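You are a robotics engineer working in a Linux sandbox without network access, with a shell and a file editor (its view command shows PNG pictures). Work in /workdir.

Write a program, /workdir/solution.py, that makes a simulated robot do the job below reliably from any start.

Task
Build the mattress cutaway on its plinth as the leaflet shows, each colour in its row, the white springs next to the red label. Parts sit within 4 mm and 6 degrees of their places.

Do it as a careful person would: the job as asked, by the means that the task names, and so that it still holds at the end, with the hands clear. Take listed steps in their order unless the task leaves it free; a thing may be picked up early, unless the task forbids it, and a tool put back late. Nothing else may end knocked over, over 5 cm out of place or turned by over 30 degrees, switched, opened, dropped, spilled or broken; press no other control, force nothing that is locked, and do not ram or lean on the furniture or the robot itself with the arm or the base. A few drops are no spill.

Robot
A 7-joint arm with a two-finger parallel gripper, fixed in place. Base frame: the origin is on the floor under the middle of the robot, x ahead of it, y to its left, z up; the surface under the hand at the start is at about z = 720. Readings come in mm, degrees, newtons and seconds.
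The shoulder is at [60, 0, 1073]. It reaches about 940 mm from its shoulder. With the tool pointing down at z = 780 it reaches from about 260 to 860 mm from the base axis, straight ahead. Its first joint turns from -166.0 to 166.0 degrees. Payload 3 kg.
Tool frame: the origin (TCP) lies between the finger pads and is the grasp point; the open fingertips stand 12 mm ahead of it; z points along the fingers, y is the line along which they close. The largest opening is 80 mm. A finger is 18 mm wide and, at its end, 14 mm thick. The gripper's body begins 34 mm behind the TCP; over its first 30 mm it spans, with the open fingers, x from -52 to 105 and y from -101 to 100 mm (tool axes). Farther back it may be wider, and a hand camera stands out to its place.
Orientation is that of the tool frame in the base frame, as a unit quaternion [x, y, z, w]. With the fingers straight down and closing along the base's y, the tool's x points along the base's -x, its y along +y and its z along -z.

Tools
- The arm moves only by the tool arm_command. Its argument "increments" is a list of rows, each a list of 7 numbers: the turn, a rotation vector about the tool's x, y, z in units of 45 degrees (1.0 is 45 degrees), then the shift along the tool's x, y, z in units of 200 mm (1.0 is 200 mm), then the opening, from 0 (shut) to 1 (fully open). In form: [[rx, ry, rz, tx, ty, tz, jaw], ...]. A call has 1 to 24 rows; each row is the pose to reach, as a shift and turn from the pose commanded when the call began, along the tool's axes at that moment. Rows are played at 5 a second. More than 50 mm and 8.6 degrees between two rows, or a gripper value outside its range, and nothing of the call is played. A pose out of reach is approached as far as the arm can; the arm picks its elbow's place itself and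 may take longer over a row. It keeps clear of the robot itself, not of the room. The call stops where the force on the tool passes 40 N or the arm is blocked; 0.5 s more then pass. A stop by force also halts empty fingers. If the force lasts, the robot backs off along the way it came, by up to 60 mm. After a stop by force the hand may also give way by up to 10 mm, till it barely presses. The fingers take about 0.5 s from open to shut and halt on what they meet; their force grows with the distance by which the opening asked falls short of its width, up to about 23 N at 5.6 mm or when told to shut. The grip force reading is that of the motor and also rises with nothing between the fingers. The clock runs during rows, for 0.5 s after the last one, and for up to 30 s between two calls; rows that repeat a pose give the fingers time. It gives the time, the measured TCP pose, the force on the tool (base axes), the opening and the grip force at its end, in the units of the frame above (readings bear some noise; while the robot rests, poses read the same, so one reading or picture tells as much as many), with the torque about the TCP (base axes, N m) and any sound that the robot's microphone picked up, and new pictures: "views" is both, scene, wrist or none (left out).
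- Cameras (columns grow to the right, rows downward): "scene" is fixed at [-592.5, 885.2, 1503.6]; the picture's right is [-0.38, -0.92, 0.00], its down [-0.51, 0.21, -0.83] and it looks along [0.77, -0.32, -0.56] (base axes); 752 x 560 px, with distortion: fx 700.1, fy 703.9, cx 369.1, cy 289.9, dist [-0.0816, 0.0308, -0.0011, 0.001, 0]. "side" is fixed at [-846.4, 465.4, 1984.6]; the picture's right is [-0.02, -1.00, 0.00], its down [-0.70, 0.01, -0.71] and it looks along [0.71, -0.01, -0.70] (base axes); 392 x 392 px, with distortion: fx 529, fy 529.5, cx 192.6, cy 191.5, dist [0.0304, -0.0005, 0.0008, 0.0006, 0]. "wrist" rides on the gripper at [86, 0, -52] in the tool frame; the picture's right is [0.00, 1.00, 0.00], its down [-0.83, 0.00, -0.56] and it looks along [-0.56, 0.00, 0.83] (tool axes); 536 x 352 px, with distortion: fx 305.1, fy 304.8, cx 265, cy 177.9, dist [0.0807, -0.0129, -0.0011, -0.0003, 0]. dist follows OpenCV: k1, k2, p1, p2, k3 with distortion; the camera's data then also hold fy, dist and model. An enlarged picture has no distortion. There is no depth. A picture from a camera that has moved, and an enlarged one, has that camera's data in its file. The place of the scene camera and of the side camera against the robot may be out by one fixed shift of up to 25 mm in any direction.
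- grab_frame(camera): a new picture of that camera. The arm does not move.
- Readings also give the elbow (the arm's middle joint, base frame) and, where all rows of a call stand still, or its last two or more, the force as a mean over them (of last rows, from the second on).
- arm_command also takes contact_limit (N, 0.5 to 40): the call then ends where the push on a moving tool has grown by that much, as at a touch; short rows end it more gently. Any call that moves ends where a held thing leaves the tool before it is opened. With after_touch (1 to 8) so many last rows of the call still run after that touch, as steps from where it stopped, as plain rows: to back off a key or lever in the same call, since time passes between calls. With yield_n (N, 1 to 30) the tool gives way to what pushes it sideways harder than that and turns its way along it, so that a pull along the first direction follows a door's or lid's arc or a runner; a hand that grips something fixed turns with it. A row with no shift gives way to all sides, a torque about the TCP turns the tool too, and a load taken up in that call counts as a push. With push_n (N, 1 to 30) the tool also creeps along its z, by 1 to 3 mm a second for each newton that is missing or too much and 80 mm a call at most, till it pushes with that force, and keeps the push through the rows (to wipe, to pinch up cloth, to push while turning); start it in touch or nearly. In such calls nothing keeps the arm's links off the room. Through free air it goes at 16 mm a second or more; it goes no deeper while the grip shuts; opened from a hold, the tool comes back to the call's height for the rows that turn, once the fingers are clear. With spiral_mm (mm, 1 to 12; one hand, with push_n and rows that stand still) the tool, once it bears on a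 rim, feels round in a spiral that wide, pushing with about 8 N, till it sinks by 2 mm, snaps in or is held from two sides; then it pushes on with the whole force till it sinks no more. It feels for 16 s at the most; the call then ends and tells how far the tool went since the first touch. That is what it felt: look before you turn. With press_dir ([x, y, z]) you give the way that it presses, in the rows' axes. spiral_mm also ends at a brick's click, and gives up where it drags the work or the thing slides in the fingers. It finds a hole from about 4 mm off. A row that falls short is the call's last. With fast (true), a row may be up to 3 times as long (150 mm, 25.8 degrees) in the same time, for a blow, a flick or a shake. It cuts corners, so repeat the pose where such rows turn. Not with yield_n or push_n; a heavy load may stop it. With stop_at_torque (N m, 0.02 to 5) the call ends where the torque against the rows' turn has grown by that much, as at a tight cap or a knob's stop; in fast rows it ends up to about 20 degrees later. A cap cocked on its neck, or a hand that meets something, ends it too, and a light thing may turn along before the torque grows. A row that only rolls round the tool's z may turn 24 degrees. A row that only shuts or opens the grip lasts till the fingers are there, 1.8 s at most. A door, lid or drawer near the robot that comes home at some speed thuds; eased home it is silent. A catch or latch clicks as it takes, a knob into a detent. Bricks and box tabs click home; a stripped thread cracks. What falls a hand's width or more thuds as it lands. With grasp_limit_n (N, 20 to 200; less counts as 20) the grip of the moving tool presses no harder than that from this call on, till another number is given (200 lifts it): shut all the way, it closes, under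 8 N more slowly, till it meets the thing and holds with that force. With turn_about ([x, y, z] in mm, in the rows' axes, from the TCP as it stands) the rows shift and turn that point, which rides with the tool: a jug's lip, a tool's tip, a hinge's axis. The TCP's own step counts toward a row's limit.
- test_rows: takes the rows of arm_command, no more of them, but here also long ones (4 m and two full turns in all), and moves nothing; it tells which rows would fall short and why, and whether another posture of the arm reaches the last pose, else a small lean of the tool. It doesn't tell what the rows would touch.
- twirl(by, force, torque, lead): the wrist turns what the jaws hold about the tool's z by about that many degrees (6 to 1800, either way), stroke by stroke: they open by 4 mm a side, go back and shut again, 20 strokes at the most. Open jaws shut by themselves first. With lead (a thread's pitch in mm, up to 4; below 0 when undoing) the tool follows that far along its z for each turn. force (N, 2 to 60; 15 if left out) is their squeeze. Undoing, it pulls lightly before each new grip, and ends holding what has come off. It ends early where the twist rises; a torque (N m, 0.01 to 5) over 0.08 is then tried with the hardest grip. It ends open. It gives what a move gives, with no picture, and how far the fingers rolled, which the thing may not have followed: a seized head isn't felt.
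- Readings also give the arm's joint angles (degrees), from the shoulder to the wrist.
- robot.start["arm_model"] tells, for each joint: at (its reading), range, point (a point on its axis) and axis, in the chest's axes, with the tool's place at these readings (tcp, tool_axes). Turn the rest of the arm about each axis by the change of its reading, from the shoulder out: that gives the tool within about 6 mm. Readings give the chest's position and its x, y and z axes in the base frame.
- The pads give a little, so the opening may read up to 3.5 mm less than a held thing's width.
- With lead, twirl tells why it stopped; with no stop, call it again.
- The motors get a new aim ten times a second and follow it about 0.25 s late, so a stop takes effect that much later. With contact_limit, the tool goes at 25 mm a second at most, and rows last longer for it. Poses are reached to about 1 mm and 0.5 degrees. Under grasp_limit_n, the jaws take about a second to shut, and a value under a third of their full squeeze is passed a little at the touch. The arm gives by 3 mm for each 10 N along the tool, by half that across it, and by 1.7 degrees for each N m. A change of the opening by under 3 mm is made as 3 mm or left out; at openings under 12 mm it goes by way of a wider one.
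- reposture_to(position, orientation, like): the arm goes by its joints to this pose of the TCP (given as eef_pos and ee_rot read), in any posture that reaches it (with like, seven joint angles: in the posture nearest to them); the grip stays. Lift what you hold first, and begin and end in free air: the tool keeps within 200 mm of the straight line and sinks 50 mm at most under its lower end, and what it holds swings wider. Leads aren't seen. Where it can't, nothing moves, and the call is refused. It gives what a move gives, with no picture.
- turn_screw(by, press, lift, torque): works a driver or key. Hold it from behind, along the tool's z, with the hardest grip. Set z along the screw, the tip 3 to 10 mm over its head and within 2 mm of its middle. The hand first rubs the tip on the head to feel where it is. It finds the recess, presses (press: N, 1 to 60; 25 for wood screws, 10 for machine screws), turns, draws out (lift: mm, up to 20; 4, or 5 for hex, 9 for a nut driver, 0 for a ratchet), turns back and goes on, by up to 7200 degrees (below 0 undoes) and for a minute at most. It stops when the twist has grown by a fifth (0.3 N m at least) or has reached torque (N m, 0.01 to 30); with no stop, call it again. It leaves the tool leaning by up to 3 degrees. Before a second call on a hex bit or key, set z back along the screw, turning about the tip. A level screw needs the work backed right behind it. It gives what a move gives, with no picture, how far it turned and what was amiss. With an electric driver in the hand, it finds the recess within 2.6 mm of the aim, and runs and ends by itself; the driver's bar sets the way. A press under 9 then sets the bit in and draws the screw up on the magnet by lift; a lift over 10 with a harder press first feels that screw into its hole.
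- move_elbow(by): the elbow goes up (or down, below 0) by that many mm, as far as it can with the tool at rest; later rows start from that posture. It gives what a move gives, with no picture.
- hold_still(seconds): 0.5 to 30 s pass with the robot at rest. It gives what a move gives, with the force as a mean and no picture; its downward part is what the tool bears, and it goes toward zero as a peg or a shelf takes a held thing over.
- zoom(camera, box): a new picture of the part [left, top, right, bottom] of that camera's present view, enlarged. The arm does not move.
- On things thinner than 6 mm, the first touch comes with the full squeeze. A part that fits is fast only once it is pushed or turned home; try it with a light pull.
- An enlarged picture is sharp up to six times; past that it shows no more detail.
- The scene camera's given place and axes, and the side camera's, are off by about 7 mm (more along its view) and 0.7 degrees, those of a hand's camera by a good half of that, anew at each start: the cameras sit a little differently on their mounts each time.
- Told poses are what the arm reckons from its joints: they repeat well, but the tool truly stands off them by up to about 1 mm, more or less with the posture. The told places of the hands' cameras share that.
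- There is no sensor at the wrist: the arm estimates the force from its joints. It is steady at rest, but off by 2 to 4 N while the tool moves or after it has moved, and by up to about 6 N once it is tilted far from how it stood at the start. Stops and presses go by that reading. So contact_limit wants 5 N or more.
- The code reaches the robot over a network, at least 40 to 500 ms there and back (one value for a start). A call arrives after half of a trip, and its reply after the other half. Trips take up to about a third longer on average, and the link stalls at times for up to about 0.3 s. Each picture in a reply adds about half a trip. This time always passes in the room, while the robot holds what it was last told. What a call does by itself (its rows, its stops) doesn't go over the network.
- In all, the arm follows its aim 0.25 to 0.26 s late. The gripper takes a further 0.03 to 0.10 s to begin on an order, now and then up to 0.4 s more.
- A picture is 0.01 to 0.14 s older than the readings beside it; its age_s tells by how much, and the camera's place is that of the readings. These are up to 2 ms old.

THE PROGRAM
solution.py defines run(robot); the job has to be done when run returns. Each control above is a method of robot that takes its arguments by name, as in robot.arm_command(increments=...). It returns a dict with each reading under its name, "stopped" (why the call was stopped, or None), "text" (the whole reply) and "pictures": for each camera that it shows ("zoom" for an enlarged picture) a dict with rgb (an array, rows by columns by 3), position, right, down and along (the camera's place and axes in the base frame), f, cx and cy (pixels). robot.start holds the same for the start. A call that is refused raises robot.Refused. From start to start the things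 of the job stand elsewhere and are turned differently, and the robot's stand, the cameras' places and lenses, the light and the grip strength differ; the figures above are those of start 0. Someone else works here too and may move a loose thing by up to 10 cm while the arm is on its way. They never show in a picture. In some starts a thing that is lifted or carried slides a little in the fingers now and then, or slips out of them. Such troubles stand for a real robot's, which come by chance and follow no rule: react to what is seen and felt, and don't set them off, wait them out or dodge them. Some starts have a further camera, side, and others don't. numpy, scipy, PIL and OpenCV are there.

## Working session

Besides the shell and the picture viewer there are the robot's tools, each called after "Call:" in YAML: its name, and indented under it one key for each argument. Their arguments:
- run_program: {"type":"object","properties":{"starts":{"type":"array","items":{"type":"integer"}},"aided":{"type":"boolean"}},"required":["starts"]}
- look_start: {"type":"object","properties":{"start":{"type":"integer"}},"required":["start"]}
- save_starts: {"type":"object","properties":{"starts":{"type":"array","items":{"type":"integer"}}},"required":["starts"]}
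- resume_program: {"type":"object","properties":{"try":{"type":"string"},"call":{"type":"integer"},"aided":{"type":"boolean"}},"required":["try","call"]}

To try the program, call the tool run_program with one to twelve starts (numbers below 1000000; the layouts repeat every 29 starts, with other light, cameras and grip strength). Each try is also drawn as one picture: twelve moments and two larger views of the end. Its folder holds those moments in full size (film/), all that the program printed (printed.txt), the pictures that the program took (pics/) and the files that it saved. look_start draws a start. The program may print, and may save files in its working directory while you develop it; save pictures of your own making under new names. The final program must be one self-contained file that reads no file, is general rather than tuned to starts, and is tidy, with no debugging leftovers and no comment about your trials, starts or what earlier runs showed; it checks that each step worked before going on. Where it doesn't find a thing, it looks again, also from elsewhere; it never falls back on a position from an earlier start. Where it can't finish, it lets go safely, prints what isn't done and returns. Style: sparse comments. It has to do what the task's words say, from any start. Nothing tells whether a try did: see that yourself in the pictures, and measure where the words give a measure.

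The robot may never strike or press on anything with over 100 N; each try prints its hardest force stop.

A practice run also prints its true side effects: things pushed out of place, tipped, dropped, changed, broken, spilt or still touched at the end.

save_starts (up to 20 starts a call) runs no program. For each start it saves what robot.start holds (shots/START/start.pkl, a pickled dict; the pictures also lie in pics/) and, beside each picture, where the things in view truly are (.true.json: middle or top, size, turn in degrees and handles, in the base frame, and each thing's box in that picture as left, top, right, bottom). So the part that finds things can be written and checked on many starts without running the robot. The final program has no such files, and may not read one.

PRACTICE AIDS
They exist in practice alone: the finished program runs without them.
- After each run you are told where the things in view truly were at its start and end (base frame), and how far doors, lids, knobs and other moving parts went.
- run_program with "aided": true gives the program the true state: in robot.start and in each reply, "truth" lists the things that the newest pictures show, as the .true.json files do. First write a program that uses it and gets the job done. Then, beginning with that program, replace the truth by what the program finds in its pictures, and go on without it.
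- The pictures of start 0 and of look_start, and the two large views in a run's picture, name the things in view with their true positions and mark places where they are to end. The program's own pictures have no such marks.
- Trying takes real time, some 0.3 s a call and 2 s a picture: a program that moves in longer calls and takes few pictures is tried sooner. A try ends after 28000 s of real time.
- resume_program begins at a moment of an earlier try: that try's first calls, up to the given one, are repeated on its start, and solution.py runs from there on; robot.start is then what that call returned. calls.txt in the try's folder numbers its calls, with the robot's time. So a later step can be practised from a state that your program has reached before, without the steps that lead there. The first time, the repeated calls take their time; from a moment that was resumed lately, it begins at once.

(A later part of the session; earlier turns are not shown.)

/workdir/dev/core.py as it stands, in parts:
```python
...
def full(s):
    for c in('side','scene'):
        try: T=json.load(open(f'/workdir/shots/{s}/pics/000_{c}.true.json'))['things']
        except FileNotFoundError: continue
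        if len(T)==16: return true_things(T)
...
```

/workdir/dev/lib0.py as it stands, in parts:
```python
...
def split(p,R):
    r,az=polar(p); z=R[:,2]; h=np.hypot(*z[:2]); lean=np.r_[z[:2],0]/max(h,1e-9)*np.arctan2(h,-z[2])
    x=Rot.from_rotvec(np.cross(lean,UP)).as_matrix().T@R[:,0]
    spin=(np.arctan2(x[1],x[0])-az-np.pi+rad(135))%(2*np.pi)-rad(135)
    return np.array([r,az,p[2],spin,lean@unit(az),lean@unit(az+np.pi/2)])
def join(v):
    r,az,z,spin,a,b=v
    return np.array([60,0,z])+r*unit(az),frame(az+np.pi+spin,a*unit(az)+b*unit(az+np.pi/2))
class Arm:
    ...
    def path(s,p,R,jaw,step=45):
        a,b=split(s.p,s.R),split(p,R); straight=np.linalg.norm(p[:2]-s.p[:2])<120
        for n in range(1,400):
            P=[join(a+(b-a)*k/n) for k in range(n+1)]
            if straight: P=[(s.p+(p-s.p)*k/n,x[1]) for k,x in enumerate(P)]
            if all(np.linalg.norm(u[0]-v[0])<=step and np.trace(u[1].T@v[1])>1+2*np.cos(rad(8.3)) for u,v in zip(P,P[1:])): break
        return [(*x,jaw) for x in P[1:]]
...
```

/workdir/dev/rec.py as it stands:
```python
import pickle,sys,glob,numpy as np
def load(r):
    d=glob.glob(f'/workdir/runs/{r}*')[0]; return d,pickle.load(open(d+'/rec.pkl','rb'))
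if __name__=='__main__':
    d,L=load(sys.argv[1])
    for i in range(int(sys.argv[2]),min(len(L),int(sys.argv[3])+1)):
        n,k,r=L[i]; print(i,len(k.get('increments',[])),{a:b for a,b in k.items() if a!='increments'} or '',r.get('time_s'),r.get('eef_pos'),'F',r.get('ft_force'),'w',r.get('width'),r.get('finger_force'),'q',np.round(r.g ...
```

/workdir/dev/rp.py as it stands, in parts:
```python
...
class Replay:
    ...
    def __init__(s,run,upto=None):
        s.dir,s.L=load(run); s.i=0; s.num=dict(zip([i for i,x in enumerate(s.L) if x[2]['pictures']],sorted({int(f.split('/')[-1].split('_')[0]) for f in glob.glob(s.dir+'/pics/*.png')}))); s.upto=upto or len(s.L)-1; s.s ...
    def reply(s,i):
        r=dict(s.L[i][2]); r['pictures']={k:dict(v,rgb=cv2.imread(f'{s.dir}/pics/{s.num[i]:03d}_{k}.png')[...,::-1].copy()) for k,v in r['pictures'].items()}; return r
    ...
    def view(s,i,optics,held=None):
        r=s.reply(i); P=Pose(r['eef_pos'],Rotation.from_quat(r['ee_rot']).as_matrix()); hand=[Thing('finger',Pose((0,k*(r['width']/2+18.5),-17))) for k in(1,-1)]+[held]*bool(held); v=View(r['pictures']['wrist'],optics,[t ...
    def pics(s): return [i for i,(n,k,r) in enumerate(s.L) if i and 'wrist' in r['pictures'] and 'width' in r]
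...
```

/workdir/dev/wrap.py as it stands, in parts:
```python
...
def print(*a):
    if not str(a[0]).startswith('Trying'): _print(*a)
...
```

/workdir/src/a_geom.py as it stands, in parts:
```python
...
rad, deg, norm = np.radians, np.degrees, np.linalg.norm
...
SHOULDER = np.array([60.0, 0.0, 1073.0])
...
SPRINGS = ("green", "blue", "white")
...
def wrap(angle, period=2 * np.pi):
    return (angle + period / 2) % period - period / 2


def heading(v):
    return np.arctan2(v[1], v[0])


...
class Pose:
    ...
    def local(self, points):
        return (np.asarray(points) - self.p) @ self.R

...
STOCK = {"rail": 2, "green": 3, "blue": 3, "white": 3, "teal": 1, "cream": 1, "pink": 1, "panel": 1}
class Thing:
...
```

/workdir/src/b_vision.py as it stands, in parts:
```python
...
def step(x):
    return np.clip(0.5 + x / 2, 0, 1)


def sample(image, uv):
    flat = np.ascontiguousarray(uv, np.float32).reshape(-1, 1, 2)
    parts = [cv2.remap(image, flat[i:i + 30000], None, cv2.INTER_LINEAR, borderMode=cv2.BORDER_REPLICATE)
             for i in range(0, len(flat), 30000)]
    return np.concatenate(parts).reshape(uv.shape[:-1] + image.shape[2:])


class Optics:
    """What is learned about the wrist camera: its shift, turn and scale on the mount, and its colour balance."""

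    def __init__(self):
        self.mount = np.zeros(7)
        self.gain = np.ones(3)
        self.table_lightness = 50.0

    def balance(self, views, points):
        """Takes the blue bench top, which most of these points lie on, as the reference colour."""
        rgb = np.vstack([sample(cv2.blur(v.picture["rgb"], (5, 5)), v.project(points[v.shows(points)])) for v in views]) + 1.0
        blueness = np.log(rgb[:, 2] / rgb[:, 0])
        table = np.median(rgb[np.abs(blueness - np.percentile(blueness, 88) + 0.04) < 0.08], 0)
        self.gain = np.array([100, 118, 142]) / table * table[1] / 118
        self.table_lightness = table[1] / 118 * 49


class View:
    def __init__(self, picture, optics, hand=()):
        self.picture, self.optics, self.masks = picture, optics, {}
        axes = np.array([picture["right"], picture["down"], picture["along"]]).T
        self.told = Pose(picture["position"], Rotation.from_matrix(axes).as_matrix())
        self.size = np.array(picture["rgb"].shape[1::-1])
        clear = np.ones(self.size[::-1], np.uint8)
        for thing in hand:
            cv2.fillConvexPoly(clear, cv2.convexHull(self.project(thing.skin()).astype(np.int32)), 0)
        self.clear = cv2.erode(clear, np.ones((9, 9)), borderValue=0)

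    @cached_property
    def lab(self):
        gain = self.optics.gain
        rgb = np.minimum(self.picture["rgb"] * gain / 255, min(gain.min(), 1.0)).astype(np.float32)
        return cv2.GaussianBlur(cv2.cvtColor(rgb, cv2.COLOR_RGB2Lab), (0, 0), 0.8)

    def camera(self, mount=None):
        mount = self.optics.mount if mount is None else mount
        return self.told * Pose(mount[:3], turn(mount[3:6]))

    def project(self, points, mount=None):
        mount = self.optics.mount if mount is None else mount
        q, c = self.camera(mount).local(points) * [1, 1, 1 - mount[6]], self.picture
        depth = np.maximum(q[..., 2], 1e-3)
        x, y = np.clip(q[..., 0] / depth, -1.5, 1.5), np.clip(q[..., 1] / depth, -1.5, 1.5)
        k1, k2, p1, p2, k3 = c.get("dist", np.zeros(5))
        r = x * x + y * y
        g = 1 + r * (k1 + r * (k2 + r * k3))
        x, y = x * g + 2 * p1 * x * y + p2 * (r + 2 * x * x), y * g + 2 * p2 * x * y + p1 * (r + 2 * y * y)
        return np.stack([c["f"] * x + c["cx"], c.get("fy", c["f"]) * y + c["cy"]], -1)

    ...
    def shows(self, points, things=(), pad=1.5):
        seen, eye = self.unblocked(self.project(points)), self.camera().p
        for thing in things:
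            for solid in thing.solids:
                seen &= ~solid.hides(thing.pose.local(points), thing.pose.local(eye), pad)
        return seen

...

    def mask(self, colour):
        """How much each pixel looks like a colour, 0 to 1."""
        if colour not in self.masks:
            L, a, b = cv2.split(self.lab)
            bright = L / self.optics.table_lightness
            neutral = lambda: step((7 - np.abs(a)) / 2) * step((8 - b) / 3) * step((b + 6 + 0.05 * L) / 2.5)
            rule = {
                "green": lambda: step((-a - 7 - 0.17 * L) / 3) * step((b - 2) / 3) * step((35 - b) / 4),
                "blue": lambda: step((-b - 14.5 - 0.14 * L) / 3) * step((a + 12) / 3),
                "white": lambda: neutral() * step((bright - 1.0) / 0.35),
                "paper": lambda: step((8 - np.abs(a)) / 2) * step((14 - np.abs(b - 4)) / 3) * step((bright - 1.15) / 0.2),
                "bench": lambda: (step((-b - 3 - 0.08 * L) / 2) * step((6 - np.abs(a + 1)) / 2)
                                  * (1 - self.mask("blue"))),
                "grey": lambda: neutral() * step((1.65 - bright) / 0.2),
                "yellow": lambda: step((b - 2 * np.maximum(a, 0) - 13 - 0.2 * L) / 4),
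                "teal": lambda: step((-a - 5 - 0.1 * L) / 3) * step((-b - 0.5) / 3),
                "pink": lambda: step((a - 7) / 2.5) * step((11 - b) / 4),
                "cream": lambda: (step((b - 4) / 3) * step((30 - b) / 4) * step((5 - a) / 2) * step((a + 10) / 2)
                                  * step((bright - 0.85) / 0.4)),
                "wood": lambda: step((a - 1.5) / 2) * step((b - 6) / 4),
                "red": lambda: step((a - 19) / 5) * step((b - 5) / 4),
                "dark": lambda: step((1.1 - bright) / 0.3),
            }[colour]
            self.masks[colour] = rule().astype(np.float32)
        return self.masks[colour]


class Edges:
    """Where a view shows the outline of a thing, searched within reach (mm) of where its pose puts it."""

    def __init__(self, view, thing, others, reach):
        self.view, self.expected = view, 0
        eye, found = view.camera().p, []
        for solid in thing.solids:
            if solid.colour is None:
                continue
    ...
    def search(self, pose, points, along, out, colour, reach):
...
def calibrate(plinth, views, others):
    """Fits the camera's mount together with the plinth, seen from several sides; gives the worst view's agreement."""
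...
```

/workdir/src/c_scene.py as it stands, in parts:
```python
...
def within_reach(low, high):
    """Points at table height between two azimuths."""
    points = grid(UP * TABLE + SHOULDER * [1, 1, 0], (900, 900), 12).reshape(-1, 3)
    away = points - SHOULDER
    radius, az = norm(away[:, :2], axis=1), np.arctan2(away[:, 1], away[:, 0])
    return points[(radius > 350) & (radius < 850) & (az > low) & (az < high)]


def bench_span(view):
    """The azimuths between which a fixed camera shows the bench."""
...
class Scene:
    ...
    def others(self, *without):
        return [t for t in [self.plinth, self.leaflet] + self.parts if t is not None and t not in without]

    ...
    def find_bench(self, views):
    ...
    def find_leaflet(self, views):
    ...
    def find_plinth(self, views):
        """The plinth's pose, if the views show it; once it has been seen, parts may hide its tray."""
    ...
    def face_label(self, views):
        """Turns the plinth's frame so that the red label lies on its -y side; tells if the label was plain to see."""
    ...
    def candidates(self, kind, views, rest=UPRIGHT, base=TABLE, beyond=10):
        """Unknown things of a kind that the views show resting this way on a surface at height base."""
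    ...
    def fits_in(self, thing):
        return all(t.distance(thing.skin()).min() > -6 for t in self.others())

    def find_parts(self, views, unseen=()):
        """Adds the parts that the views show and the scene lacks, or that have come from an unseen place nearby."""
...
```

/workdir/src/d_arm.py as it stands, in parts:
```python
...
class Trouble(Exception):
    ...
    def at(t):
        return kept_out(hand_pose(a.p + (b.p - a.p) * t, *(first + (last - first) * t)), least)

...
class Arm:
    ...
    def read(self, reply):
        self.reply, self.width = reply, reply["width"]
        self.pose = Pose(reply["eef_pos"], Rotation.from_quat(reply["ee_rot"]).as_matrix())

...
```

View /workdir/dev/a.png

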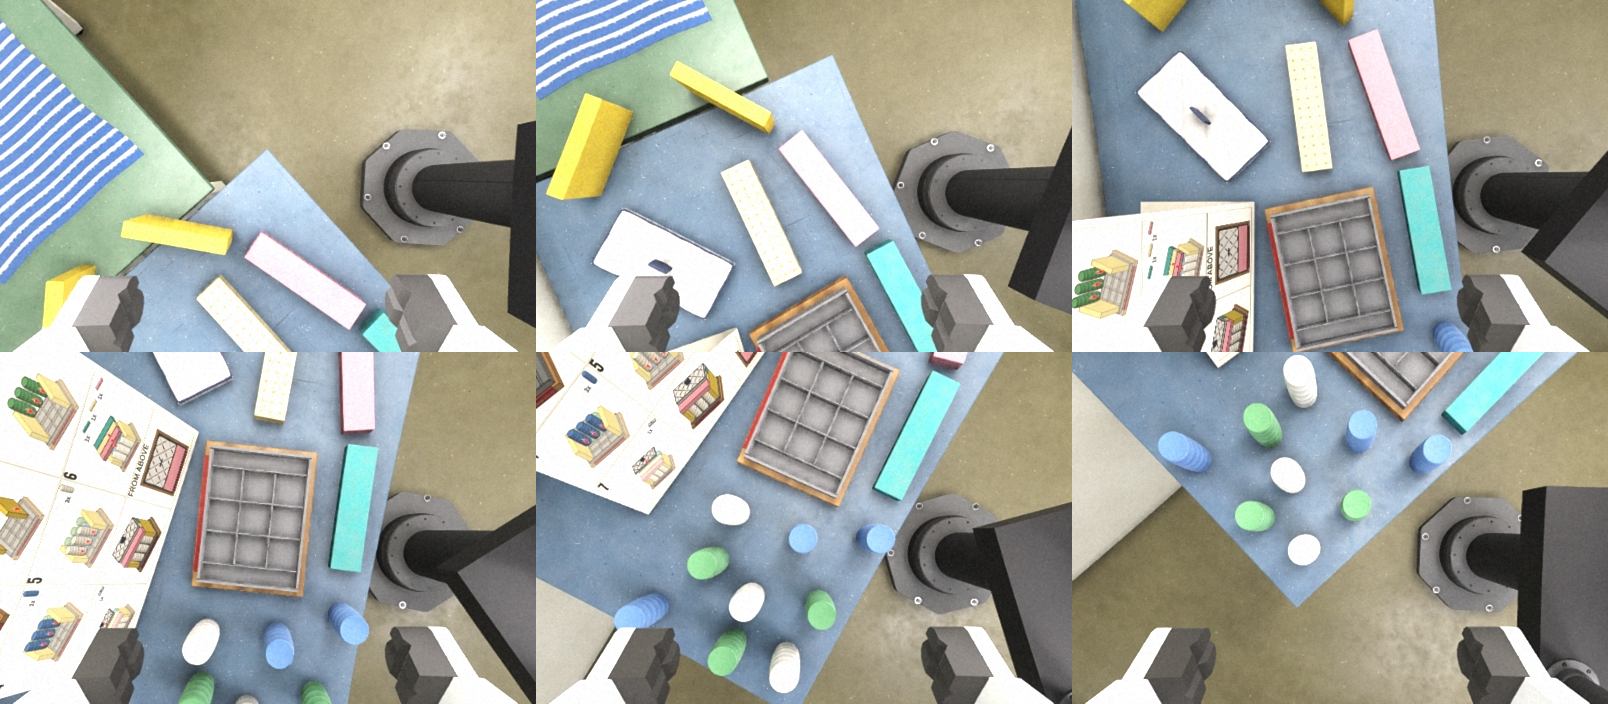

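```bash
cd /workdir/dev; cat > coldata.py <<'E'
# labelled raw colours from the survey pictures of recorded runs
from rp import *
import os,multiprocessing as mp
def one(d):
    run=os.path.basename(d); s=int(run.split('start')[1]); T=full(s%29) or full(s%29+29)
    R=Replay(run+'/'[:0]) if 0 else None
    R=Replay.__new__(Replay); R.dir=d; R.L=pickle.load(open(d+'/rec.pkl','rb')); R.num=dict(zip([i for i,x in enumerate(R.L) if x[2]['pictures']],sorted({int(f.split('/')[-1].split('_')[0]) for f in glob.glob(d+'/pics/*.png')})))
    o=Optics(); P=R.pics()[:14]; V=[R.view(i,o) for i in P]
    sc=Scene(); o.balance(V[:6],within_reach(*bench_span(View(R.reply(0)['pictures']['scene'],Optics()))))
    if not(sc.find_bench(V[:6]) and sc.find_leaflet(V[:6])): return None
    try: calibrate(Thing('plinth',T[0].pose),V[6:],T[1:]+[sc.leaflet])
    except Exception as e: print(run,e)
    things=T+[sc.leaflet]; out=[]; rng=np.random.default_rng(0)
    for n,v in enumerate(V):
        im=cv2.GaussianBlur(v.picture['rgb'].astype(np.float32),(0,0),0.8)
        def add(name,pts,oth,pad=4):
            pts=pts[v.shows(pts,oth,pad)]
            if len(pts): out.append((name,n,sample(im,v.project(pts))))
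        eye=v.camera().p
        for t in T[1:]:
            oth=[q for q in things if q is not t]; u=rng.uniform(-1,1,(30,2))
            if t.kind in SPRINGS:
                add(t.kind,t.pose(np.c_[u*11,np.full(30,42.5)]),oth)
                a=heading(t.pose.local(eye))+u[:,0]*.7
                if norm((eye-t.pose.p)[:2])>120: add(t.kind+'_side',t.pose(np.c_[23*np.cos(a),23*np.sin(a),u[:,1]*25]),oth)
            else:
                q=np.c_[u*(t.half[:2]-7),np.full(30,t.half[2])]
                if t.kind=='panel': q=q[np.abs(q[:,0])>40]; 
                if t.kind=='panel': add('tab',t.pose(np.c_[u*[8,.5],np.full(30,29)]),oth)
                add('yellow' if t.kind=='rail' else t.kind,t.pose(q),oth)
                e=t.pose.local(eye)
                if abs(e[1])>170 and t.kind!='panel': add(('yellow' if t.kind=='rail' else t.kind)+'_side',t.pose(np.c_[u[:,0]*(t.half[0]-9),np.full(30,np.sign(e[1])*t.half[1]),u[:,1]*(t.half[2]-8)]),oth)
        u=rng.uniform(-1,1,(60,2)); pl=T[0]
        add('grey',pl.pose(np.c_[u*[105,78],np.full(60,16)]),things[1:])
        if n>=6:
            add('wood',pl.pose(np.c_[np.sign(u[:,0])*120,u[:,1]*80,np.full(60,8.1)]),things,0)
            add('red',pl.pose(np.c_[u[:,0]*80,np.full(60,-91.5),np.full(60,9.5)]),things,0)
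        u=rng.uniform(-1,1,(400,2)); add('bench',sc.bench(np.c_[u*(sc.bench_half-15),np.zeros(400)]),things,6)
        u=rng.uniform(-1,1,(60,2)); add('paper',sc.leaflet.pose(sc.leaflet.solids[1].at(np.c_[u*[200,140],np.full(60,1.1)])),T)
        out.append(('pad',n,np.vstack([im[295:325,95:125].reshape(-1,3)[::20],im[295:325,410:440].reshape(-1,3)[::20]])))
    return s,out,o.gain,o.table_lightness
if __name__=='__main__':
    cv2.setNumThreads(1)
    try: D=pickle.load(open('coldata.pkl','rb'))
    except FileNotFoundError: D={}
    dirs={int(d.split('start')[1]):d for d in sorted(glob.glob('/workdir/runs/*')) if int(os.path.basename(d)[:3])>=14 and os.path.exists(d+'/rec.pkl')}
    with mp.Pool(6) as p:
        for r in p.map(one,[d for s,d in dirs.items() if s not in D]):
            if r: D[r[0]]=r[1:]
    pickle.dump(D,open('coldata.pkl','wb')); print(sorted(D))
E
nproc; OMP_NUM_THREADS=1 python3 coldata.py; cat > t9.py <<'E'
import pickle,numpy as np
np.set_printoptions(precision=2,suppress=True,linewidth=220)
D=pickle.load(open('coldata.pkl','rb'))
for s,(out,g,tl) in sorted(D.items()):
    def med(k): return np.median(np.vstack([p for n,i,p in out if n==k]),0)
    print(s,' '.join('%s %s'%(k,np.round(med(k)).astype(int)) for k in('bench','grey','paper','panel','white','cream','pink','blue','pad')).replace('[ ','[').replace('  ',' '))
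for s in (117,32,101):
    print(s,'pad',[int(np.median(p[:,1])) for n,i,p in D[s][0] if n=='pad'],'bench',[int(np.median(p[:,1])) for n,i,p in D[s][0] if n=='bench'],'grey',[int(np.median(p[:,1])) for n,i,p in D[s][0] if n=='grey'])
E
python3 t9.py
```

```text
2
[1, 3, 13, 32, 100, 101, 102, 103, 104, 105, 106, 107, 108, 109, 110, 117]
1 bench [101 116 137] grey [114 110 114] paper [206 201 192] panel [224 219 220] white [228 225 223] cream [227 214 183] pink [225 177 188] blue [126 161 208] pad [76 72 70]
3 bench [121 134 146] grey [136 128 124] paper [228 218 203] panel [227 218 210] white [254 245 234] cream [242 227 189] pink [245 195 196] blue [141 169 209] pad [79 72 63]
13 bench [102 112 118] grey [107 100 93] paper [201 193 171] panel [193 187 175] white [213 207 190] cream [204 191 147] pink [212 164 162] blue [115 143 174] pad [76 69 60]
32 bench [113 127 134] grey [125 120 112] paper [202 195 174] panel [203 197 183] white [239 233 214] cream [234 221 172] pink [238 187 181] blue [135 168 197] pad [55 52 44]
100 bench [110 125 146] grey [118 114 118] paper [210 203 196] panel [213 208 210] white [232 227 224] cream [233 221 191] pink [237 194 205] blue [122 156 202] pad [80 76 74]
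101 bench [121 132 145] grey [132 122 117] paper [231 216 197] panel [243 231 222] white [242 230 217] cream [253 242 195] pink [251 186 187] blue [138 168 207] pad [81 73 66]
102 bench [101 119 139] grey [118 118 121] paper [212 209 203] panel [211 210 211] white [224 222 219] cream [227 220 191] pink [226 185 196] blue [120 157 204] pad [82 80 80]
103 bench [128 146 170] grey [140 136 141] paper [239 234 229] panel [241 239 242] white [255 254 254] cream [245 238 212] pink [241 197 210] blue [152 192 245] pad [74 71 72]
104 bench [127 139 150] grey [133 124 118] paper [239 229 210] panel [250 239 231] white [251 241 229] cream [253 239 199] pink [253 203 203] blue [146 177 215] pad [90 82 74]
105 bench [95 107 119] grey [109 104 101] paper [196 185 169] panel [210 200 192] white [213 204 193] cream [206 188 147] pink [202 148 151] blue [104 134 169] pad [66 61 56]
106 bench [102 117 132] grey [118 114 113] paper [214 208 193] panel [224 220 214] white [225 222 212] cream [227 214 172] pink [224 172 177] blue [124 158 198] pad [62 59 55]
107 bench [88 103 119] grey [101 101 102] paper [178 175 170] panel [204 204 205] white [199 198 195] cream [216 207 174] pink [210 167 176] blue [102 135 177] pad [65 64 60]
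108 bench [92 102 111] grey [104 98 93] paper [173 165 147] panel [183 177 168] white [198 192 179] cream [193 180 138] pink [198 149 149] blue [98 127 161] pad [67 62 55]
109 bench [107 123 146] grey [113 111 116] paper [210 205 196] panel [231 228 227] white [228 225 221] cream [238 227 193] pink [234 181 193] blue [115 151 197] pad [79 76 75]
110 bench [124 135 153] grey [132 123 123] paper [232 219 206] panel [243 231 228] white [255 251 245] cream [247 229 192] pink [245 185 193] blue [146 178 226] pad [82 74 69]
117 bench [134 155 177] grey [149 146 145] paper [253 253 248] panel [254 254 254] white [254 254 254] cream [254 254 244] pink [254 248 253] blue [168 215 254] pad [100 96 90]
117 pad [141, 150, 127, 114, 106, 97, 96, 102, 108, 89, 83, 56, 83, 59] bench [183, 177, 150, 146, 154, 160, 165, 136, 128, 138, 138, 144, 136, 163] grey [145, 134, 150, 165, 172, 148, 152, 144, 138, 145, 133, 151, 149]
32 pad [59, 56, 49, 58, 62, 59, 56, 45, 62, 50, 61, 48, 53, 42] bench [131, 144, 119, 140, 119, 138, 118, 131, 125, 127, 123, 124, 133, 117] grey [107, 119, 128, 140, 119, 116, 119, 125, 117, 116, 120, 115]
101 pad [60, 73, 80, 98, 92, 108, 80, 75, 80, 61, 76, 46, 62, 48] bench [133, 129, 129, 140, 124, 133, 148, 118, 148, 122, 142, 113, 106, 117] grey [138, 123, 126, 104, 126, 126, 125, 110, 142, 106, 124, 118]
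```

```bash
cd /workdir/dev; cat > t9.py <<'E'
import pickle,numpy as np,cv2,collections
np.set_printoptions(precision=2,suppress=True,linewidth=220)
D=pickle.load(open('coldata.pkl','rb')); S=collections.defaultdict(list)
for s,(out,g,tl) in sorted(D.items()):
    bench=np.median(np.vstack([p for n,i,p in out if n=='bench']),0); G=np.array([100,118,140])/bench
    print(s,g*49/tl/G,end=';')
    for n,i,p in out:
        p=p[p.max(1)<247]
        if len(p): S[n].append(p*G)
print()
img=np.zeros((820,1500,3),np.uint8)+30
for k,v in sorted(S.items()):
    v=np.vstack(v); lab=cv2.cvtColor((v/np.maximum(255,v.max(1,keepdims=True)))[None].astype(np.float32),cv2.COLOR_RGB2Lab)[0]
    print('%-12s'%k,len(v),np.round(np.median(v,0)),'L',np.round(np.percentile(lab[:,0],[2,50,98])),'a',np.round(np.percentile(lab[:,1],[2,50,98])),'b',np.round(np.percentile(lab[:,2],[2,50,98])))
    c=dict(white=(255,255,255),panel=(255,180,200),paper=(150,255,150),pad=(0,0,0),tab=(255,0,255)).get(k.split('_')[0]) or tuple(int(min(255,x*1.2)) for x in np.median(v,0)[::-1])
    for l,a,b in lab[np.random.randint(len(lab),size=1500)]:
        for u in ((int(330+a*6),int(480-b*7)),(int(680+l*4),int(480-b*7)),(int(1090+l*4),int(400-a*7))): cv2.circle(img,u,0,c,-1)
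cv2.line(img,(330,0),(330,820),(80,80,80)); cv2.line(img,(0,480),(1080,480),(80,80,80)); cv2.line(img,(1090,400),(1500,400),(80,80,80))
cv2.imwrite('a.png',img)
E
python3 t9.py
```

```text
1 [0.95 0.96 0.98];3 [0.95 0.97 0.99];13 [1.01 1.02 1.04];32 [0.97 1.   1.03];100 [1.   1.01 1.02];101 [0.98 0.99 1.01];102 [0.96 0.97 0.99];103 [0.97 0.97 0.99];104 [0.96 0.97 0.99];105 [0.99 1.   1.02];106 [0.99 1.   1.02];107 [0.99 1.   1.02];108 [0.99 0.99 1.02];109 [1.01 1.01 1.03];110 [1.   1.   1.02];117 [0.91 0.93 0.96];
bench        10982 [100. 118. 140.] L [32. 49. 63.] a [-2. -1. -0.] b [-17. -14.  -9.]
blue         3959 [115. 152. 202.] L [54. 62. 69.] a [-1.  1.  2.] b [-34. -30. -25.]
blue_side    5026 [ 71.  97. 141.] L [23. 41. 58.] a [1. 3. 5.] b [-32. -27. -20.]
cream        1396 [213. 208. 180.] L [72. 83. 96.] a [-5. -3. -2.] b [ 9. 15. 20.]
cream_side   257 [132. 125. 104.] L [42. 52. 70.] a [-2. -1.  0.] b [-2. 13. 17.]
green        2962 [119. 173. 131.] L [58. 66. 73.] a [-30. -27. -24.] b [13. 16. 18.]
green_side   2804 [ 80. 121.  91.] L [25. 47. 64.] a [-25. -21. -14.] b [ 6. 12. 15.]
grey         10810 [111. 111. 116.] L [23. 47. 60.] a [0. 1. 2.] b [-4. -3. -1.]
pad          20097 [68. 67. 66.] L [14. 28. 89.] a [-1.  0.  1.] b [-6.  0.  2.]
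panel        528 [202. 205. 211.] L [70. 82. 95.] a [-1.  0.  1.] b [-7. -4.  0.]
paper        1380 [188. 189. 186.] L [26. 76. 91.] a [-4. -1. 21.] b [-3.  2. 25.]
pink         1579 [215. 174. 188.] L [65. 75. 85.] a [12. 17. 22.] b [-5. -2.  1.]
pink_side    186 [88. 57. 62.] L [17. 27. 45.] a [10. 14. 16.] b [-0.  2.  5.]
red          5817 [152.  69.  66.] L [23. 40. 59.] a [11. 34. 45.] b [ 3. 19. 30.]
tab          837 [ 85.  91. 111.] L [29. 39. 54.] a [2. 3. 4.] b [-17. -12.  -8.]
teal         2110 [106. 182. 185.] L [61. 69. 78.] a [-26. -23. -19.] b [-12.  -9.  -7.]
teal_side    481 [26. 50. 52.] L [ 8. 19. 46.] a [-16.  -9.  -4.] b [-7. -4. -1.]
white        2512 [215. 218. 220.] L [79. 87. 95.] a [-2. -1.  1.] b [-5. -1.  2.]
white_side   3769 [166. 169. 170.] L [45. 69. 85.] a [-3. -1.  0.] b [-4. -1.  3.]
wood         793 [151. 123.  87.] L [32. 54. 66.] a [2. 6. 9.] b [ 2. 24. 32.]
yellow       1143 [213. 202.  97.] L [69. 80. 95.] a [-13. -10.  -7.] b [38. 54. 62.]
yellow_side  635 [144. 128.  45.] L [32. 53. 76.] a [-7. -4.  0.] b [30. 46. 59.]
```

View /workdir/dev/a.png

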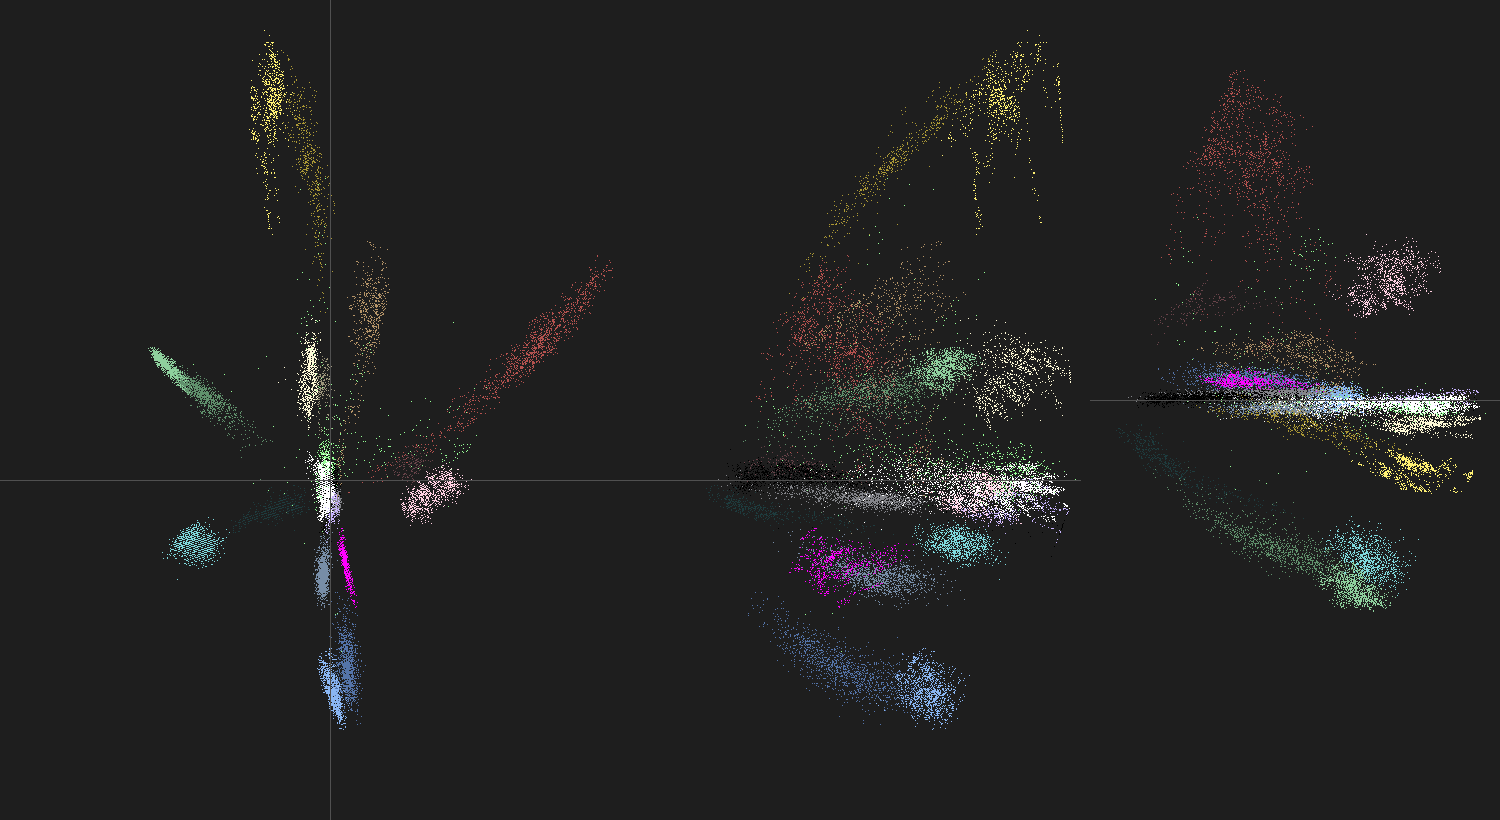

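```bash
cd /workdir; python3 - <<'E'
V='src/b_vision.py'; s=open(V).read()
a=s.index('class Optics:'); b=s.index('class View:')
s=s[:a]+'''def to_lab(rgb):
    return cv2.cvtColor((rgb / np.maximum(rgb.max(2, keepdims=True), 255)).astype(np.float32), cv2.COLOR_RGB2Lab)


def neutral(L, a, b):
    return step((7 - np.abs(a)) / 2) * step((7 - b) / 2.5) * step((b + 5.5 + 0.05 * L) / 2.5)


def blue(L, a, b):
    return step((-b - 13.5 - 0.14 * L) / 3) * step((a + 12) / 3)


# Each colour as a lit top face shows it in a balanced picture, and a test of Lab values for it that gives 0 to 1.
COLOURS = {
    "bench": ((100, 118, 140), lambda L, a, b: step((-b - 3 - 0.08 * L) / 2) * step((6 - np.abs(a + 1)) / 2) * (1 - blue(L, a, b))),
    "green": ((119, 173, 131), lambda L, a, b: step((-a - 7 - 0.17 * L) / 3) * step((b - 2) / 3) * step((35 - b) / 4)),
    "blue": ((115, 152, 202), blue),
    "white": ((210, 212, 216), lambda L, a, b: neutral(L, a, b) * step((L - 49) / 17)),
    "grey": ((111, 111, 116), lambda L, a, b: neutral(L, a, b) * step((78 - L) / 10)),
    "paper": ((195, 196, 192), lambda L, a, b: step((8 - np.abs(a)) / 2) * step((14 - np.abs(b - 4)) / 3) * step((L - 56) / 10)),
    "yellow": ((213, 202, 97), lambda L, a, b: step((b - 2 * np.maximum(a, 0) - 13 - 0.2 * L) / 4)),
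    "teal": ((106, 182, 185), lambda L, a, b: step((-a - 4 - 0.1 * L) / 3) * step((-b - 0.5) / 3)),
    "pink": ((215, 176, 190), lambda L, a, b: step((a - 7) / 2.5) * step((11 - b) / 4)),
    "cream": ((213, 208, 180), lambda L, a, b: step((11.5 - np.abs(b - 17)) / 3) * step((7.5 - np.abs(a + 2.5)) / 2) * step((L - 40) / 20)),
    "wood": ((151, 123, 87), lambda L, a, b: step((a - 1.5) / 2) * step((b - 6) / 4)),
    "red": ((152, 69, 66), lambda L, a, b: step((a - 19) / 5) * step((b - 5) / 4)),
    "dark": ((85, 91, 111), lambda L, a, b: step((58 - L) / 15)),
}


class Optics:
    """What is learned about a camera: its shift, turn and scale on the mount, and its colour balance."""

    def __init__(self):
        self.mount, self.gain = np.zeros(7), np.ones(3)

    def balance(self, views, points):
        """Takes the blue bench top, which most of these points lie on, as the reference colour."""
        rgb = np.vstack([sample(cv2.blur(v.picture["rgb"], (5, 5)), v.project(points[v.shows(points)])) for v in views]) + 1.0
        blueness = np.log(rgb[:, 2] / rgb[:, 0])
        bench = np.median(rgb[np.abs(blueness - np.percentile(blueness, 88) + 0.04) < 0.08], 0)
        tint = np.log(rgb / bench)
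        self.gain = COLOURS["bench"][0] / np.median(rgb[(np.ptp(tint, axis=1) < 0.12) & (np.abs(tint[:, 1]) < 0.45)], 0)


'''+s[b:]
a=s.index('    @cached_property\n    def lab'); b=s.index('    def camera(')
s=s[:a]+'''    @cached_property
    def raw(self):
        return cv2.GaussianBlur(self.picture["rgb"].astype(np.float32), (0, 0), 0.8)

    @cached_property
    def rgb(self):
        return np.minimum(self.raw * self.optics.gain, 255 * self.optics.gain.min())

    @cached_property
    def lab(self):
        return to_lab(self.rgb)

'''+s[b:]
a=s.index('    def mask('); b=s.index('class Edges:')
s=s[:a]+'''    def mask(self, colour):
        """How much each pixel looks like a colour; overexposed channels are filled in as that colour would have them."""
        if colour not in self.masks:
            paint, test = COLOURS[colour]
            burnt, ratio = self.raw > 246, self.raw * self.optics.gain / paint
            light = np.where(burnt.all(2), ratio.max(2), np.where(burnt, 0, ratio).max(2))[..., None]
            restored = np.where(burnt, np.maximum(ratio, light), ratio) * paint
            rgb = np.where(burnt.any(2, keepdims=True) & (light < 1.45), restored, self.rgb)
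            self.masks[colour] = test(*cv2.split(to_lab(rgb)))
        return self.masks[colour]


'''+s[b:]
open(V,'w').write(s)
E
cd dev; cat > t11.py <<'E'
# survey perception on recorded runs, with exposure changed
from rp import *
import os,multiprocessing as mp
def opened(d):
    R=Replay.__new__(Replay); R.dir=d; R.L=pickle.load(open(d+'/rec.pkl','rb')); R.num=dict(zip([i for i,x in enumerate(R.L) if x[2]['pictures']],sorted({int(f.split('/')[-1].split('_')[0]) for f in glob.glob(d+'/pics/*.png')}))); return R
def one(arg):
    d,k=arg; s=int(d.split('start')[1]); T=full(s%29) or full(s%29+29); R=opened(d)
    o=Optics(); V=[R.view(i,o) for i in R.pics()[:16]]; n=sum(abs(v.tool.p[2]-1173)<6 and abs(norm((v.tool.p-SHOULDER)[:2])-560)<6 for v in V[:8]); close=V[n:n+8]; V=V[:n]
    for v in V+close: v.picture['rgb']=np.uint8(np.clip(v.picture['rgb']*k+np.random.normal(0,3*(k<1),v.picture['rgb'].shape),0,255))
    sc=Scene(); o.balance(V,within_reach(*bench_span(View(R.reply(0)['pictures']['scene'],Optics()))))
    pose=sc.find_bench(V) and sc.find_leaflet(V) and sc.find_plinth(V)
    if not pose: return '%d x%.2f FAIL %s %s'%(s,k,sc.bench_half,sc.leaflet)
    sc.plinth=Thing('plinth',pose); sc.find_parts(V)
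    ag=calibrate(sc.plinth,close+[v for v in V if v.shows(pose.p[None])[0]],sc.others(sc.plinth)); lab=sc.face_label(close); sc.find_leaflet(V); sc.parts=[]
    C=[c for kind in STOCK for c in sc.candidates(kind,V)]; sc.find_parts(V)
    err=lambda p:min(norm((p.pose.p-t.pose.p)[:2]) for t in T if t.kind==p.kind)
    good=min((max([m for m,p in C if p.kind==t.kind and norm((p.pose.p-t.pose.p)[:2])<8]+[0]),t.kind) for t in T[1:]); bad=max([(m,p.kind) for m,p in C if err(p)>25]+[(0,'')])
    return '%d x%.2f bench %d n %d maxerr %.1f weakest %.2f %s false %.2f %s agree %.2f %s plinth %.1f'%(s,k,118/o.gain[1],len(sc.parts),max(map(err,sc.parts)),*good,*bad,ag,'' if lab and abs(wrap(sc.plinth.pose.yaw-T[0].pose.yaw))<.1 else 'LABEL',norm((sc.plinth.pose.p-T[0].pose.p)[:2]))
def rundirs(): return {int(d.split('start')[1]):d for d in sorted(glob.glob('/workdir/runs/*')) if int(os.path.basename(d)[:3])>=14 and os.path.exists(d+'/rec.pkl') and os.path.exists(d+'/pics/000_scene.png')}
if __name__=='__main__':
    cv2.setNumThreads(1); dirs=rundirs(); ks=[float(x) for x in sys.argv[1].split(',')]
    with mp.Pool(2) as p:
        for r in p.imap(one,[(d,k) for s,d in dirs.items() for k in ks if len(sys.argv)<3 or str(s) in sys.argv[2:]]): print(r,flush=True)
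E
export OMP_NUM_THREADS=1; time python3 t11.py 1; python3 t11.py 1.25,0.65 3 101 103 104 110 108
```

```text
1 x1.00 bench 121 n 15 maxerr 1.6 weakest 1.65 panel false 1.27 cream agree 0.53  plinth 1.4
13 x1.00 bench 111 n 15 maxerr 2.6 weakest 1.50 panel false 1.26 cream agree 0.74  plinth 1.8
3 x1.00 bench 137 n 15 maxerr 2.2 weakest 1.69 panel false 1.31 pink agree 0.73  plinth 0.2
32 x1.00 bench 127 n 15 maxerr 2.8 weakest 1.57 cream false 1.28 pink agree 0.81  plinth 0.9
100 x1.00 bench 125 n 15 maxerr 1.4 weakest 1.68 panel false 1.20 cream agree 0.84  plinth 0.1
101 x1.00 bench 135 n 15 maxerr 2.0 weakest 1.50 panel false 1.36 cream agree 0.35  plinth 1.2
102 x1.00 bench 124 n 15 maxerr 1.8 weakest 1.57 panel false 1.21 cream agree 0.58  plinth 1.3
103 x1.00 bench 151 n 15 maxerr 1.9 weakest 1.60 rail false 1.20 cream agree 0.52  plinth 0.2
104 x1.00 bench 143 n 15 maxerr 1.5 weakest 1.40 rail false 1.21 pink agree 0.77  plinth 0.5
105 x1.00 bench 108 n 15 maxerr 1.5 weakest 1.60 panel false 1.29 cream agree 0.76  plinth 0.9
106 x1.00 bench 118 n 15 maxerr 1.9 weakest 1.57 panel false 1.30 cream agree 0.72  plinth 0.5
107 x1.00 bench 104 n 15 maxerr 1.7 weakest 1.71 panel false 1.32 cream agree 0.52  plinth 0.1
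108 x1.00 bench 101 n 15 maxerr 1.7 weakest 1.70 panel false 1.27 cream agree 0.83  plinth 1.0
109 x1.00 bench 124 n 15 maxerr 1.7 weakest 1.72 teal false 1.34 cream agree 0.48  plinth 0.4
110 x1.00 bench 135 n 15 maxerr 1.9 weakest 1.60 panel false 1.29 cream agree 0.38  plinth 1.4
117 x1.00 bench 167 n 15 maxerr 2.1 weakest 1.68 panel false 1.20 cream agree 0.41  plinth 0.2
3 x1.25 bench 171 n 15 maxerr 2.0 weakest 1.75 white false 1.51 blue agree 0.72  plinth 0.2
3 x0.65 bench 89 n 15 maxerr 2.6 weakest 1.63 panel false 1.31 pink agree 0.69  plinth 0.2
101 x1.25 bench 167 n 15 maxerr 1.9 weakest 1.67 panel false 1.44 blue agree 0.37  plinth 1.2
101 x0.65 bench 87 n 15 maxerr 1.8 weakest 1.41 panel false 1.37 rail agree 0.44  plinth 1.2
103 x1.25 bench 188 n 15 maxerr 123.1 weakest 1.66 blue false 1.70 blue agree 0.51  plinth 0.2
103 x0.65 bench 98 n 15 maxerr 1.9 weakest 1.60 cream false 1.15 rail agree 0.53  plinth 0.2
104 x1.25 bench 178 n 15 maxerr 1.7 weakest 1.45 rail false 1.67 green agree 0.77  plinth 0.5
104 x0.65 bench 92 n 15 maxerr 1.5 weakest 1.40 panel false 1.22 pink agree 0.77  plinth 0.5
108 x1.25 bench 127 n 15 maxerr 1.8 weakest 1.70 panel false 1.28 cream agree 0.83  plinth 1.0
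108 x0.65 bench 66 n 15 maxerr 1.8 weakest 1.67 panel false 1.29 cream agree 0.83  plinth 1.0
110 x1.25 bench 168 n 15 maxerr 1.6 weakest 1.62 pink false 1.55 green agree 0.47  plinth 1.4
110 x0.65 bench 87 n 15 maxerr 1.9 weakest 1.59 panel false 1.26 cream agree 0.34  plinth 1.4
real	2m32.977s
user	4m54.796s
sys	0m3.253s
```

```bash
cd /workdir; python3 - <<'E'
V='src/b_vision.py'; s=open(V).read()
a=s.index('    @cached_property\n    def rgb'); b=s.index('    def camera(')
s=s[:a]+'''    @cached_property
    def lab(self):
        return to_lab(np.minimum(self.raw * self.optics.gain, 255 * self.optics.gain.min()))

'''+s[b:]
a=s.index('            light = np.where(burnt'); b=s.index('        return self.masks[colour]')
s=s[:a]+'''            light = np.where(burnt.all(2), ratio.max(2), np.where(burnt, 0, ratio).max(2))
            restored = to_lab(np.maximum(ratio, burnt * light[..., None]) * paint)
            filled = test(*cv2.split(restored)) * burnt.any(2) * step((1.25 - light) / 0.15)
            self.masks[colour] = np.maximum(test(*cv2.split(self.lab)), filled).astype(np.float32)
'''+s[b:]
open(V,'w').write(s)
E
cd dev; python3 - <<'E'
s=open('t11.py').read()
s=s.replace("    return '%d x%.2f bench","    rest=max([(m,p.kind,tuple(np.round(p.pose.p[:2]).tolist())) for W in [V]+[[c] for c in close[::2]] for kind in STOCK for m,p in sc.candidates(kind,W) if sc.fits_in(p)]+[(0,'',0)])\n    return 'ghost %.2f %s %s | '%rest+'%d x%.2f bench")
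open('t11.py','w').write(s)
E
export OMP_NUM_THREADS=1; python3 t11.py 1 117 32 101 109 103 104 | cut -c1-140; python3 t11.py 1.25 3 103 104 110 | cut -c1-140
```

```text
ghost 1.22 rail (454.0, -217.0) | 32 x1.00 bench 127 n 15 maxerr 2.8 weakest 1.56 cream false 1.28 pink agree 0.81  plinth 0.9
ghost 0.00  0 | 101 x1.00 bench 135 n 15 maxerr 2.0 weakest 1.50 panel false 1.37 cream agree 0.35  plinth 1.2
ghost 0.76 rail (713.0, 70.0) | 103 x1.00 bench 151 n 15 maxerr 1.9 weakest 1.63 panel false 1.20 cream agree 0.52  plinth 0.2
ghost 0.00  0 | 104 x1.00 bench 143 n 15 maxerr 1.5 weakest 1.47 rail false 1.21 pink agree 0.77  plinth 0.5
ghost 0.78 blue (312.0, 508.0) | 109 x1.00 bench 124 n 15 maxerr 1.7 weakest 1.72 teal false 1.34 cream agree 0.48  plinth 0.4
ghost 1.45 rail (914.0, 236.0) | 117 x1.00 bench 167 n 15 maxerr 2.1 weakest 1.68 panel false 1.20 cream agree 0.41  plinth 0.2
ghost 0.83 white (643.0, 756.0) | 3 x1.25 bench 171 n 15 maxerr 2.0 weakest 1.75 white false 1.25 cream agree 0.72  plinth 0.2
ghost 0.79 rail (706.0, 67.0) | 103 x1.25 bench 188 n 15 maxerr 2.4 weakest 1.62 rail false 1.54 pink agree 0.51  plinth 0.2
ghost 1.48 rail (917.0, 171.0) | 104 x1.25 bench 178 n 15 maxerr 33.0 weakest 0.00 rail false 1.55 pink agree 0.77  plinth 0.5
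ghost 1.15 cream (430.0, 756.0) | 110 x1.25 bench 168 n 15 maxerr 1.6 weakest 1.62 pink false 1.26 cream agree 0.46  plinth 1.4
```

```bash
cd /workdir; sed -n 2,22p runs/016_start105/dev.txt | cut -c1-150; python3 dev/rec.py 016_start105 45 60 | cut -c1-130; grep -h "put.*inhand" runs/016_*/dev.txt | python3 -c "
import sys,re,numpy as np
for l in sys.stdin:
    m=re.search(r'inhand \[(.*?)\] t(-?\d+) gap \[(.*?)\]',l)
    if not m: continue
    v=np.array(m[1].split(),float); g=np.array(m[3].split(','),float)
    if np.abs(v).max()>2.5 or abs(int(m[2]))>1 or len(g)>1 or g[-1]>1.6: print(l.rstrip())
"
```

```text
pick c35 t85 rail err [ 0.4 -0.7  0. ] y0.2 t0 w 11.3 29.1 st [89.  0.  0.] str 564 el 1263
  TROUBLE c59 the rail part does not go down
  put c66 rail aside inhand [-2.  0.  4.] t1 gap [4.0] tip [0. 0.]
pick c75 t158 rail err [ 0.3 -0.7  0. ] y0.5 t0 w 11.3 29.5 st [70.  0.  0.] str 404 el 1332
  TROUBLE c98 the rail part does not go down
  put c104 rail aside inhand [1. 0. 1.] t1 gap [1.5] tip [0. 0.]
pick c111 t230 rail err [ 0.5 -1.2  0. ] y-0.2 t0 w 11.3 28.6 st [37.  0. -0.] str 631 el 1212
  put c125 rail  inhand [-1. -1. -0.] t0 gap [7.3, 8.9, -0.4] tip [0. 0.]
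    insp c129 0 seen [ 0.8 -1.9] TRUE [-0.5  1.   0. ] y-0.0 t0 
pick c136 t284 rail err [ 0.7 -0.3  0. ] y-0.1 t0 w 11.3 28.8 st [51. 19. 23.] str 701 el 1088
  put c141 rail  inhand [1. 1. 0.] t0 gap [1.2] tip [0. 0.]
    insp c145 1 seen [-1.7 -0.5] TRUE [-0.5 -0.7  0. ] y-1.0 t0 
pick c151 t322 green err [1.5 0.1 0. ] y0.0 t0 w 45.6 28.8 st [41.  0. -0.] str 543 el 1275
  put c157 green  inhand [ 1. -0.  0.] t1 gap [0.4] tip [0. 0.]
    insp c161 2 seen [ 0.1 -1.9] TRUE [1.7 1.2 0. ] y0.0 t0 
pick c167 t361 green err [0.1 1.1 0. ] y0.0 t0 w 45.6 28.8 st [12. -0. -0.] str 668 el 1172
  put c173 green  inhand [-1. -0.  0.] t1 gap [-0.0] tip [0. 0.]
    insp c177 3 seen [-2.  -1.5] TRUE [-0.3 -0.1  0. ] y0.0 t0 
pick c184 t403 green err [-0.4  0.4  0. ] y0.0 t0 w 45.4 28.8 st [21.  9.  3.] str 684 el 1142
  put c191 green  inhand [-1. -0.  0.] t0 gap [-0.2] tip [-0. -0.]
    insp c195 4 seen [-1.1 -1.5] TRUE [-0.1  1.4  0. ] y0.0 t0 
45 7 {'contact_limit': 6.0} 107.1 [312.2, 633.8, 821.9] F [-0.3, -1.3, 1.0] w 10.7 28.9 q [51, 44, 20, 95, -19, 45, -120] stopped 
46 2  108.2 [311.2, 633.2, 826.3] F [0.0, -1.0, 0.0] w 10.7 28.6 q [51, 43, 20, 95, -19, 45, -119] 
47 2  109.3 [310.3, 633.3, 826.7] F [3.2, -0.4, 0.4] w 10.7 29.0 q [51, 43, 20, 95, -19, 45, -119] 
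48 2  110.4 [308.4, 632.1, 827.3] F [4.3, 0.8, 1.0] w 10.7 28.9 q [51, 43, 20, 96, -20, 44, -119] 
49 6 {'contact_limit': 6.0} 112.3 [308.1, 632.6, 822.6] F [2.8, 0.0, 0.6] w 10.7 29.5 q [51, 43, 20, 96, -20, 44, -119] stopped in
50 2  113.4 [307.1, 632.3, 827.8] F [-0.3, -1.5, 1.9] w 10.7 28.8 q [51, 43, 20, 96, -19, 45, -119] 
51 2  114.5 [308.1, 633.3, 827.3] F [0.2, 1.1, 1.9] w 10.7 29.3 q [51, 43, 20, 95, -19, 45, -119] 
52 2  115.6 [308.6, 633.6, 827.4] F [0.5, 0.0, 2.8] w 10.7 28.8 q [51, 43, 20, 95, -19, 45, -119] 
53 6 {'contact_limit': 6.0} 117.7 [308.5, 634.3, 822.2] F [-2.2, -1.8, 6.4] w 10.7 28.8 q [51, 44, 20, 95, -20, 45, -119] stopped 
54 2  118.8 [308.5, 634.1, 827.0] F [-0.6, -0.2, -0.2] w 10.7 29.1 q [51, 43, 20, 95, -19, 45, -119] 
55 2  119.9 [310.0, 631.9, 826.9] F [-2.1, 0.1, 0.3] w 10.7 28.8 q [51, 43, 20, 96, -19, 45, -119] 
56 2  121.0 [310.0, 631.8, 826.9] F [-2.1, 0.2, 0.3] w 10.7 28.6 q [51, 43, 20, 96, -19, 45, -119] 
57 6 {'contact_limit': 6.0} 123.0 [309.8, 631.8, 822.1] F [1.2, -0.7, 1.4] w 10.7 29.0 q [51, 44, 20, 96, -20, 44, -119] stopped i
58 2  124.1 [309.8, 631.8, 827.1] F [1.1, -0.2, -2.0] w 10.7 28.7 q [51, 43, 20, 96, -20, 45, -119] 
59 7  126.2 [309.8, 632.1, 884.1] F [-0.7, 1.3, -1.7] w 10.7 29.0 q [49, 38, 22, 96, -18, 50, -120] 
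60 6  128.1 [310.5, 631.3, 923.3] F [0.7, 0.6, -0.5] w 10.7 29.2 q [48, 34, 24, 95, -16, 54, -121] 
  put c205 teal  inhand [-0.  0.  3.] t0 gap [2.8] tip [0. 0.]
  put c208 teal  inhand [-3. -0.  1.] t0 gap [0.2] tip [0. 0.]
  put c41 rail  inhand [0. 0. 2.] t0 gap [2.2] tip [0. 0.]
  put c211 teal  inhand [ 0. -1.  2.] t0 gap [2.1] tip [0. 0.]
  put c66 rail aside inhand [-2.  0.  4.] t1 gap [4.0] tip [0. 0.]
  put c125 rail  inhand [-1. -1. -0.] t0 gap [7.3, 8.9, -0.4] tip [0. 0.]
  put c239 blue aside inhand [-3.  0. -0.] t0 gap [-0.3] tip [-0.  0.]
  put c391 panel  inhand [-5. -0. -1.] t0 gap [-0.6] tip [-0. -0.]
  put c104 green  inhand [-1.  1.  2.] t0 gap [1.7] tip [0. 0.]
  put c167 teal aside inhand [ 0. -0.  2.] t0 gap [1.7] tip [0. 0.]
  put c107 blue  inhand [-0.  1.  3.] t0 gap [2.4] tip [ 8. -8.]
  put c158 blue aside inhand [1. 0. 3.] t0 gap [3.7] tip [0. 0.]
  put c227 teal  inhand [ 1. -0.  2.] t0 gap [2.5] tip [0. 0.]
  put c55 rail  inhand [-0. -0.  1.] t0 gap [1.7] tip [0. 0.]
  put c250 pink  inhand [ 0. -0.  3.] t0 gap [-0.5] tip [  0. -20.]
  put c265 panel  inhand [ 3. -0. -1.] t0 gap [0.3] tip [ 0. -0.]
  put c264 panel  inhand [ 3. -0.  1.] t0 gap [0.5] tip [0. 0.]
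  put c84 teal aside inhand [-1.  0.  2.] t0 gap [20.0] tip [-0. -0.]
```

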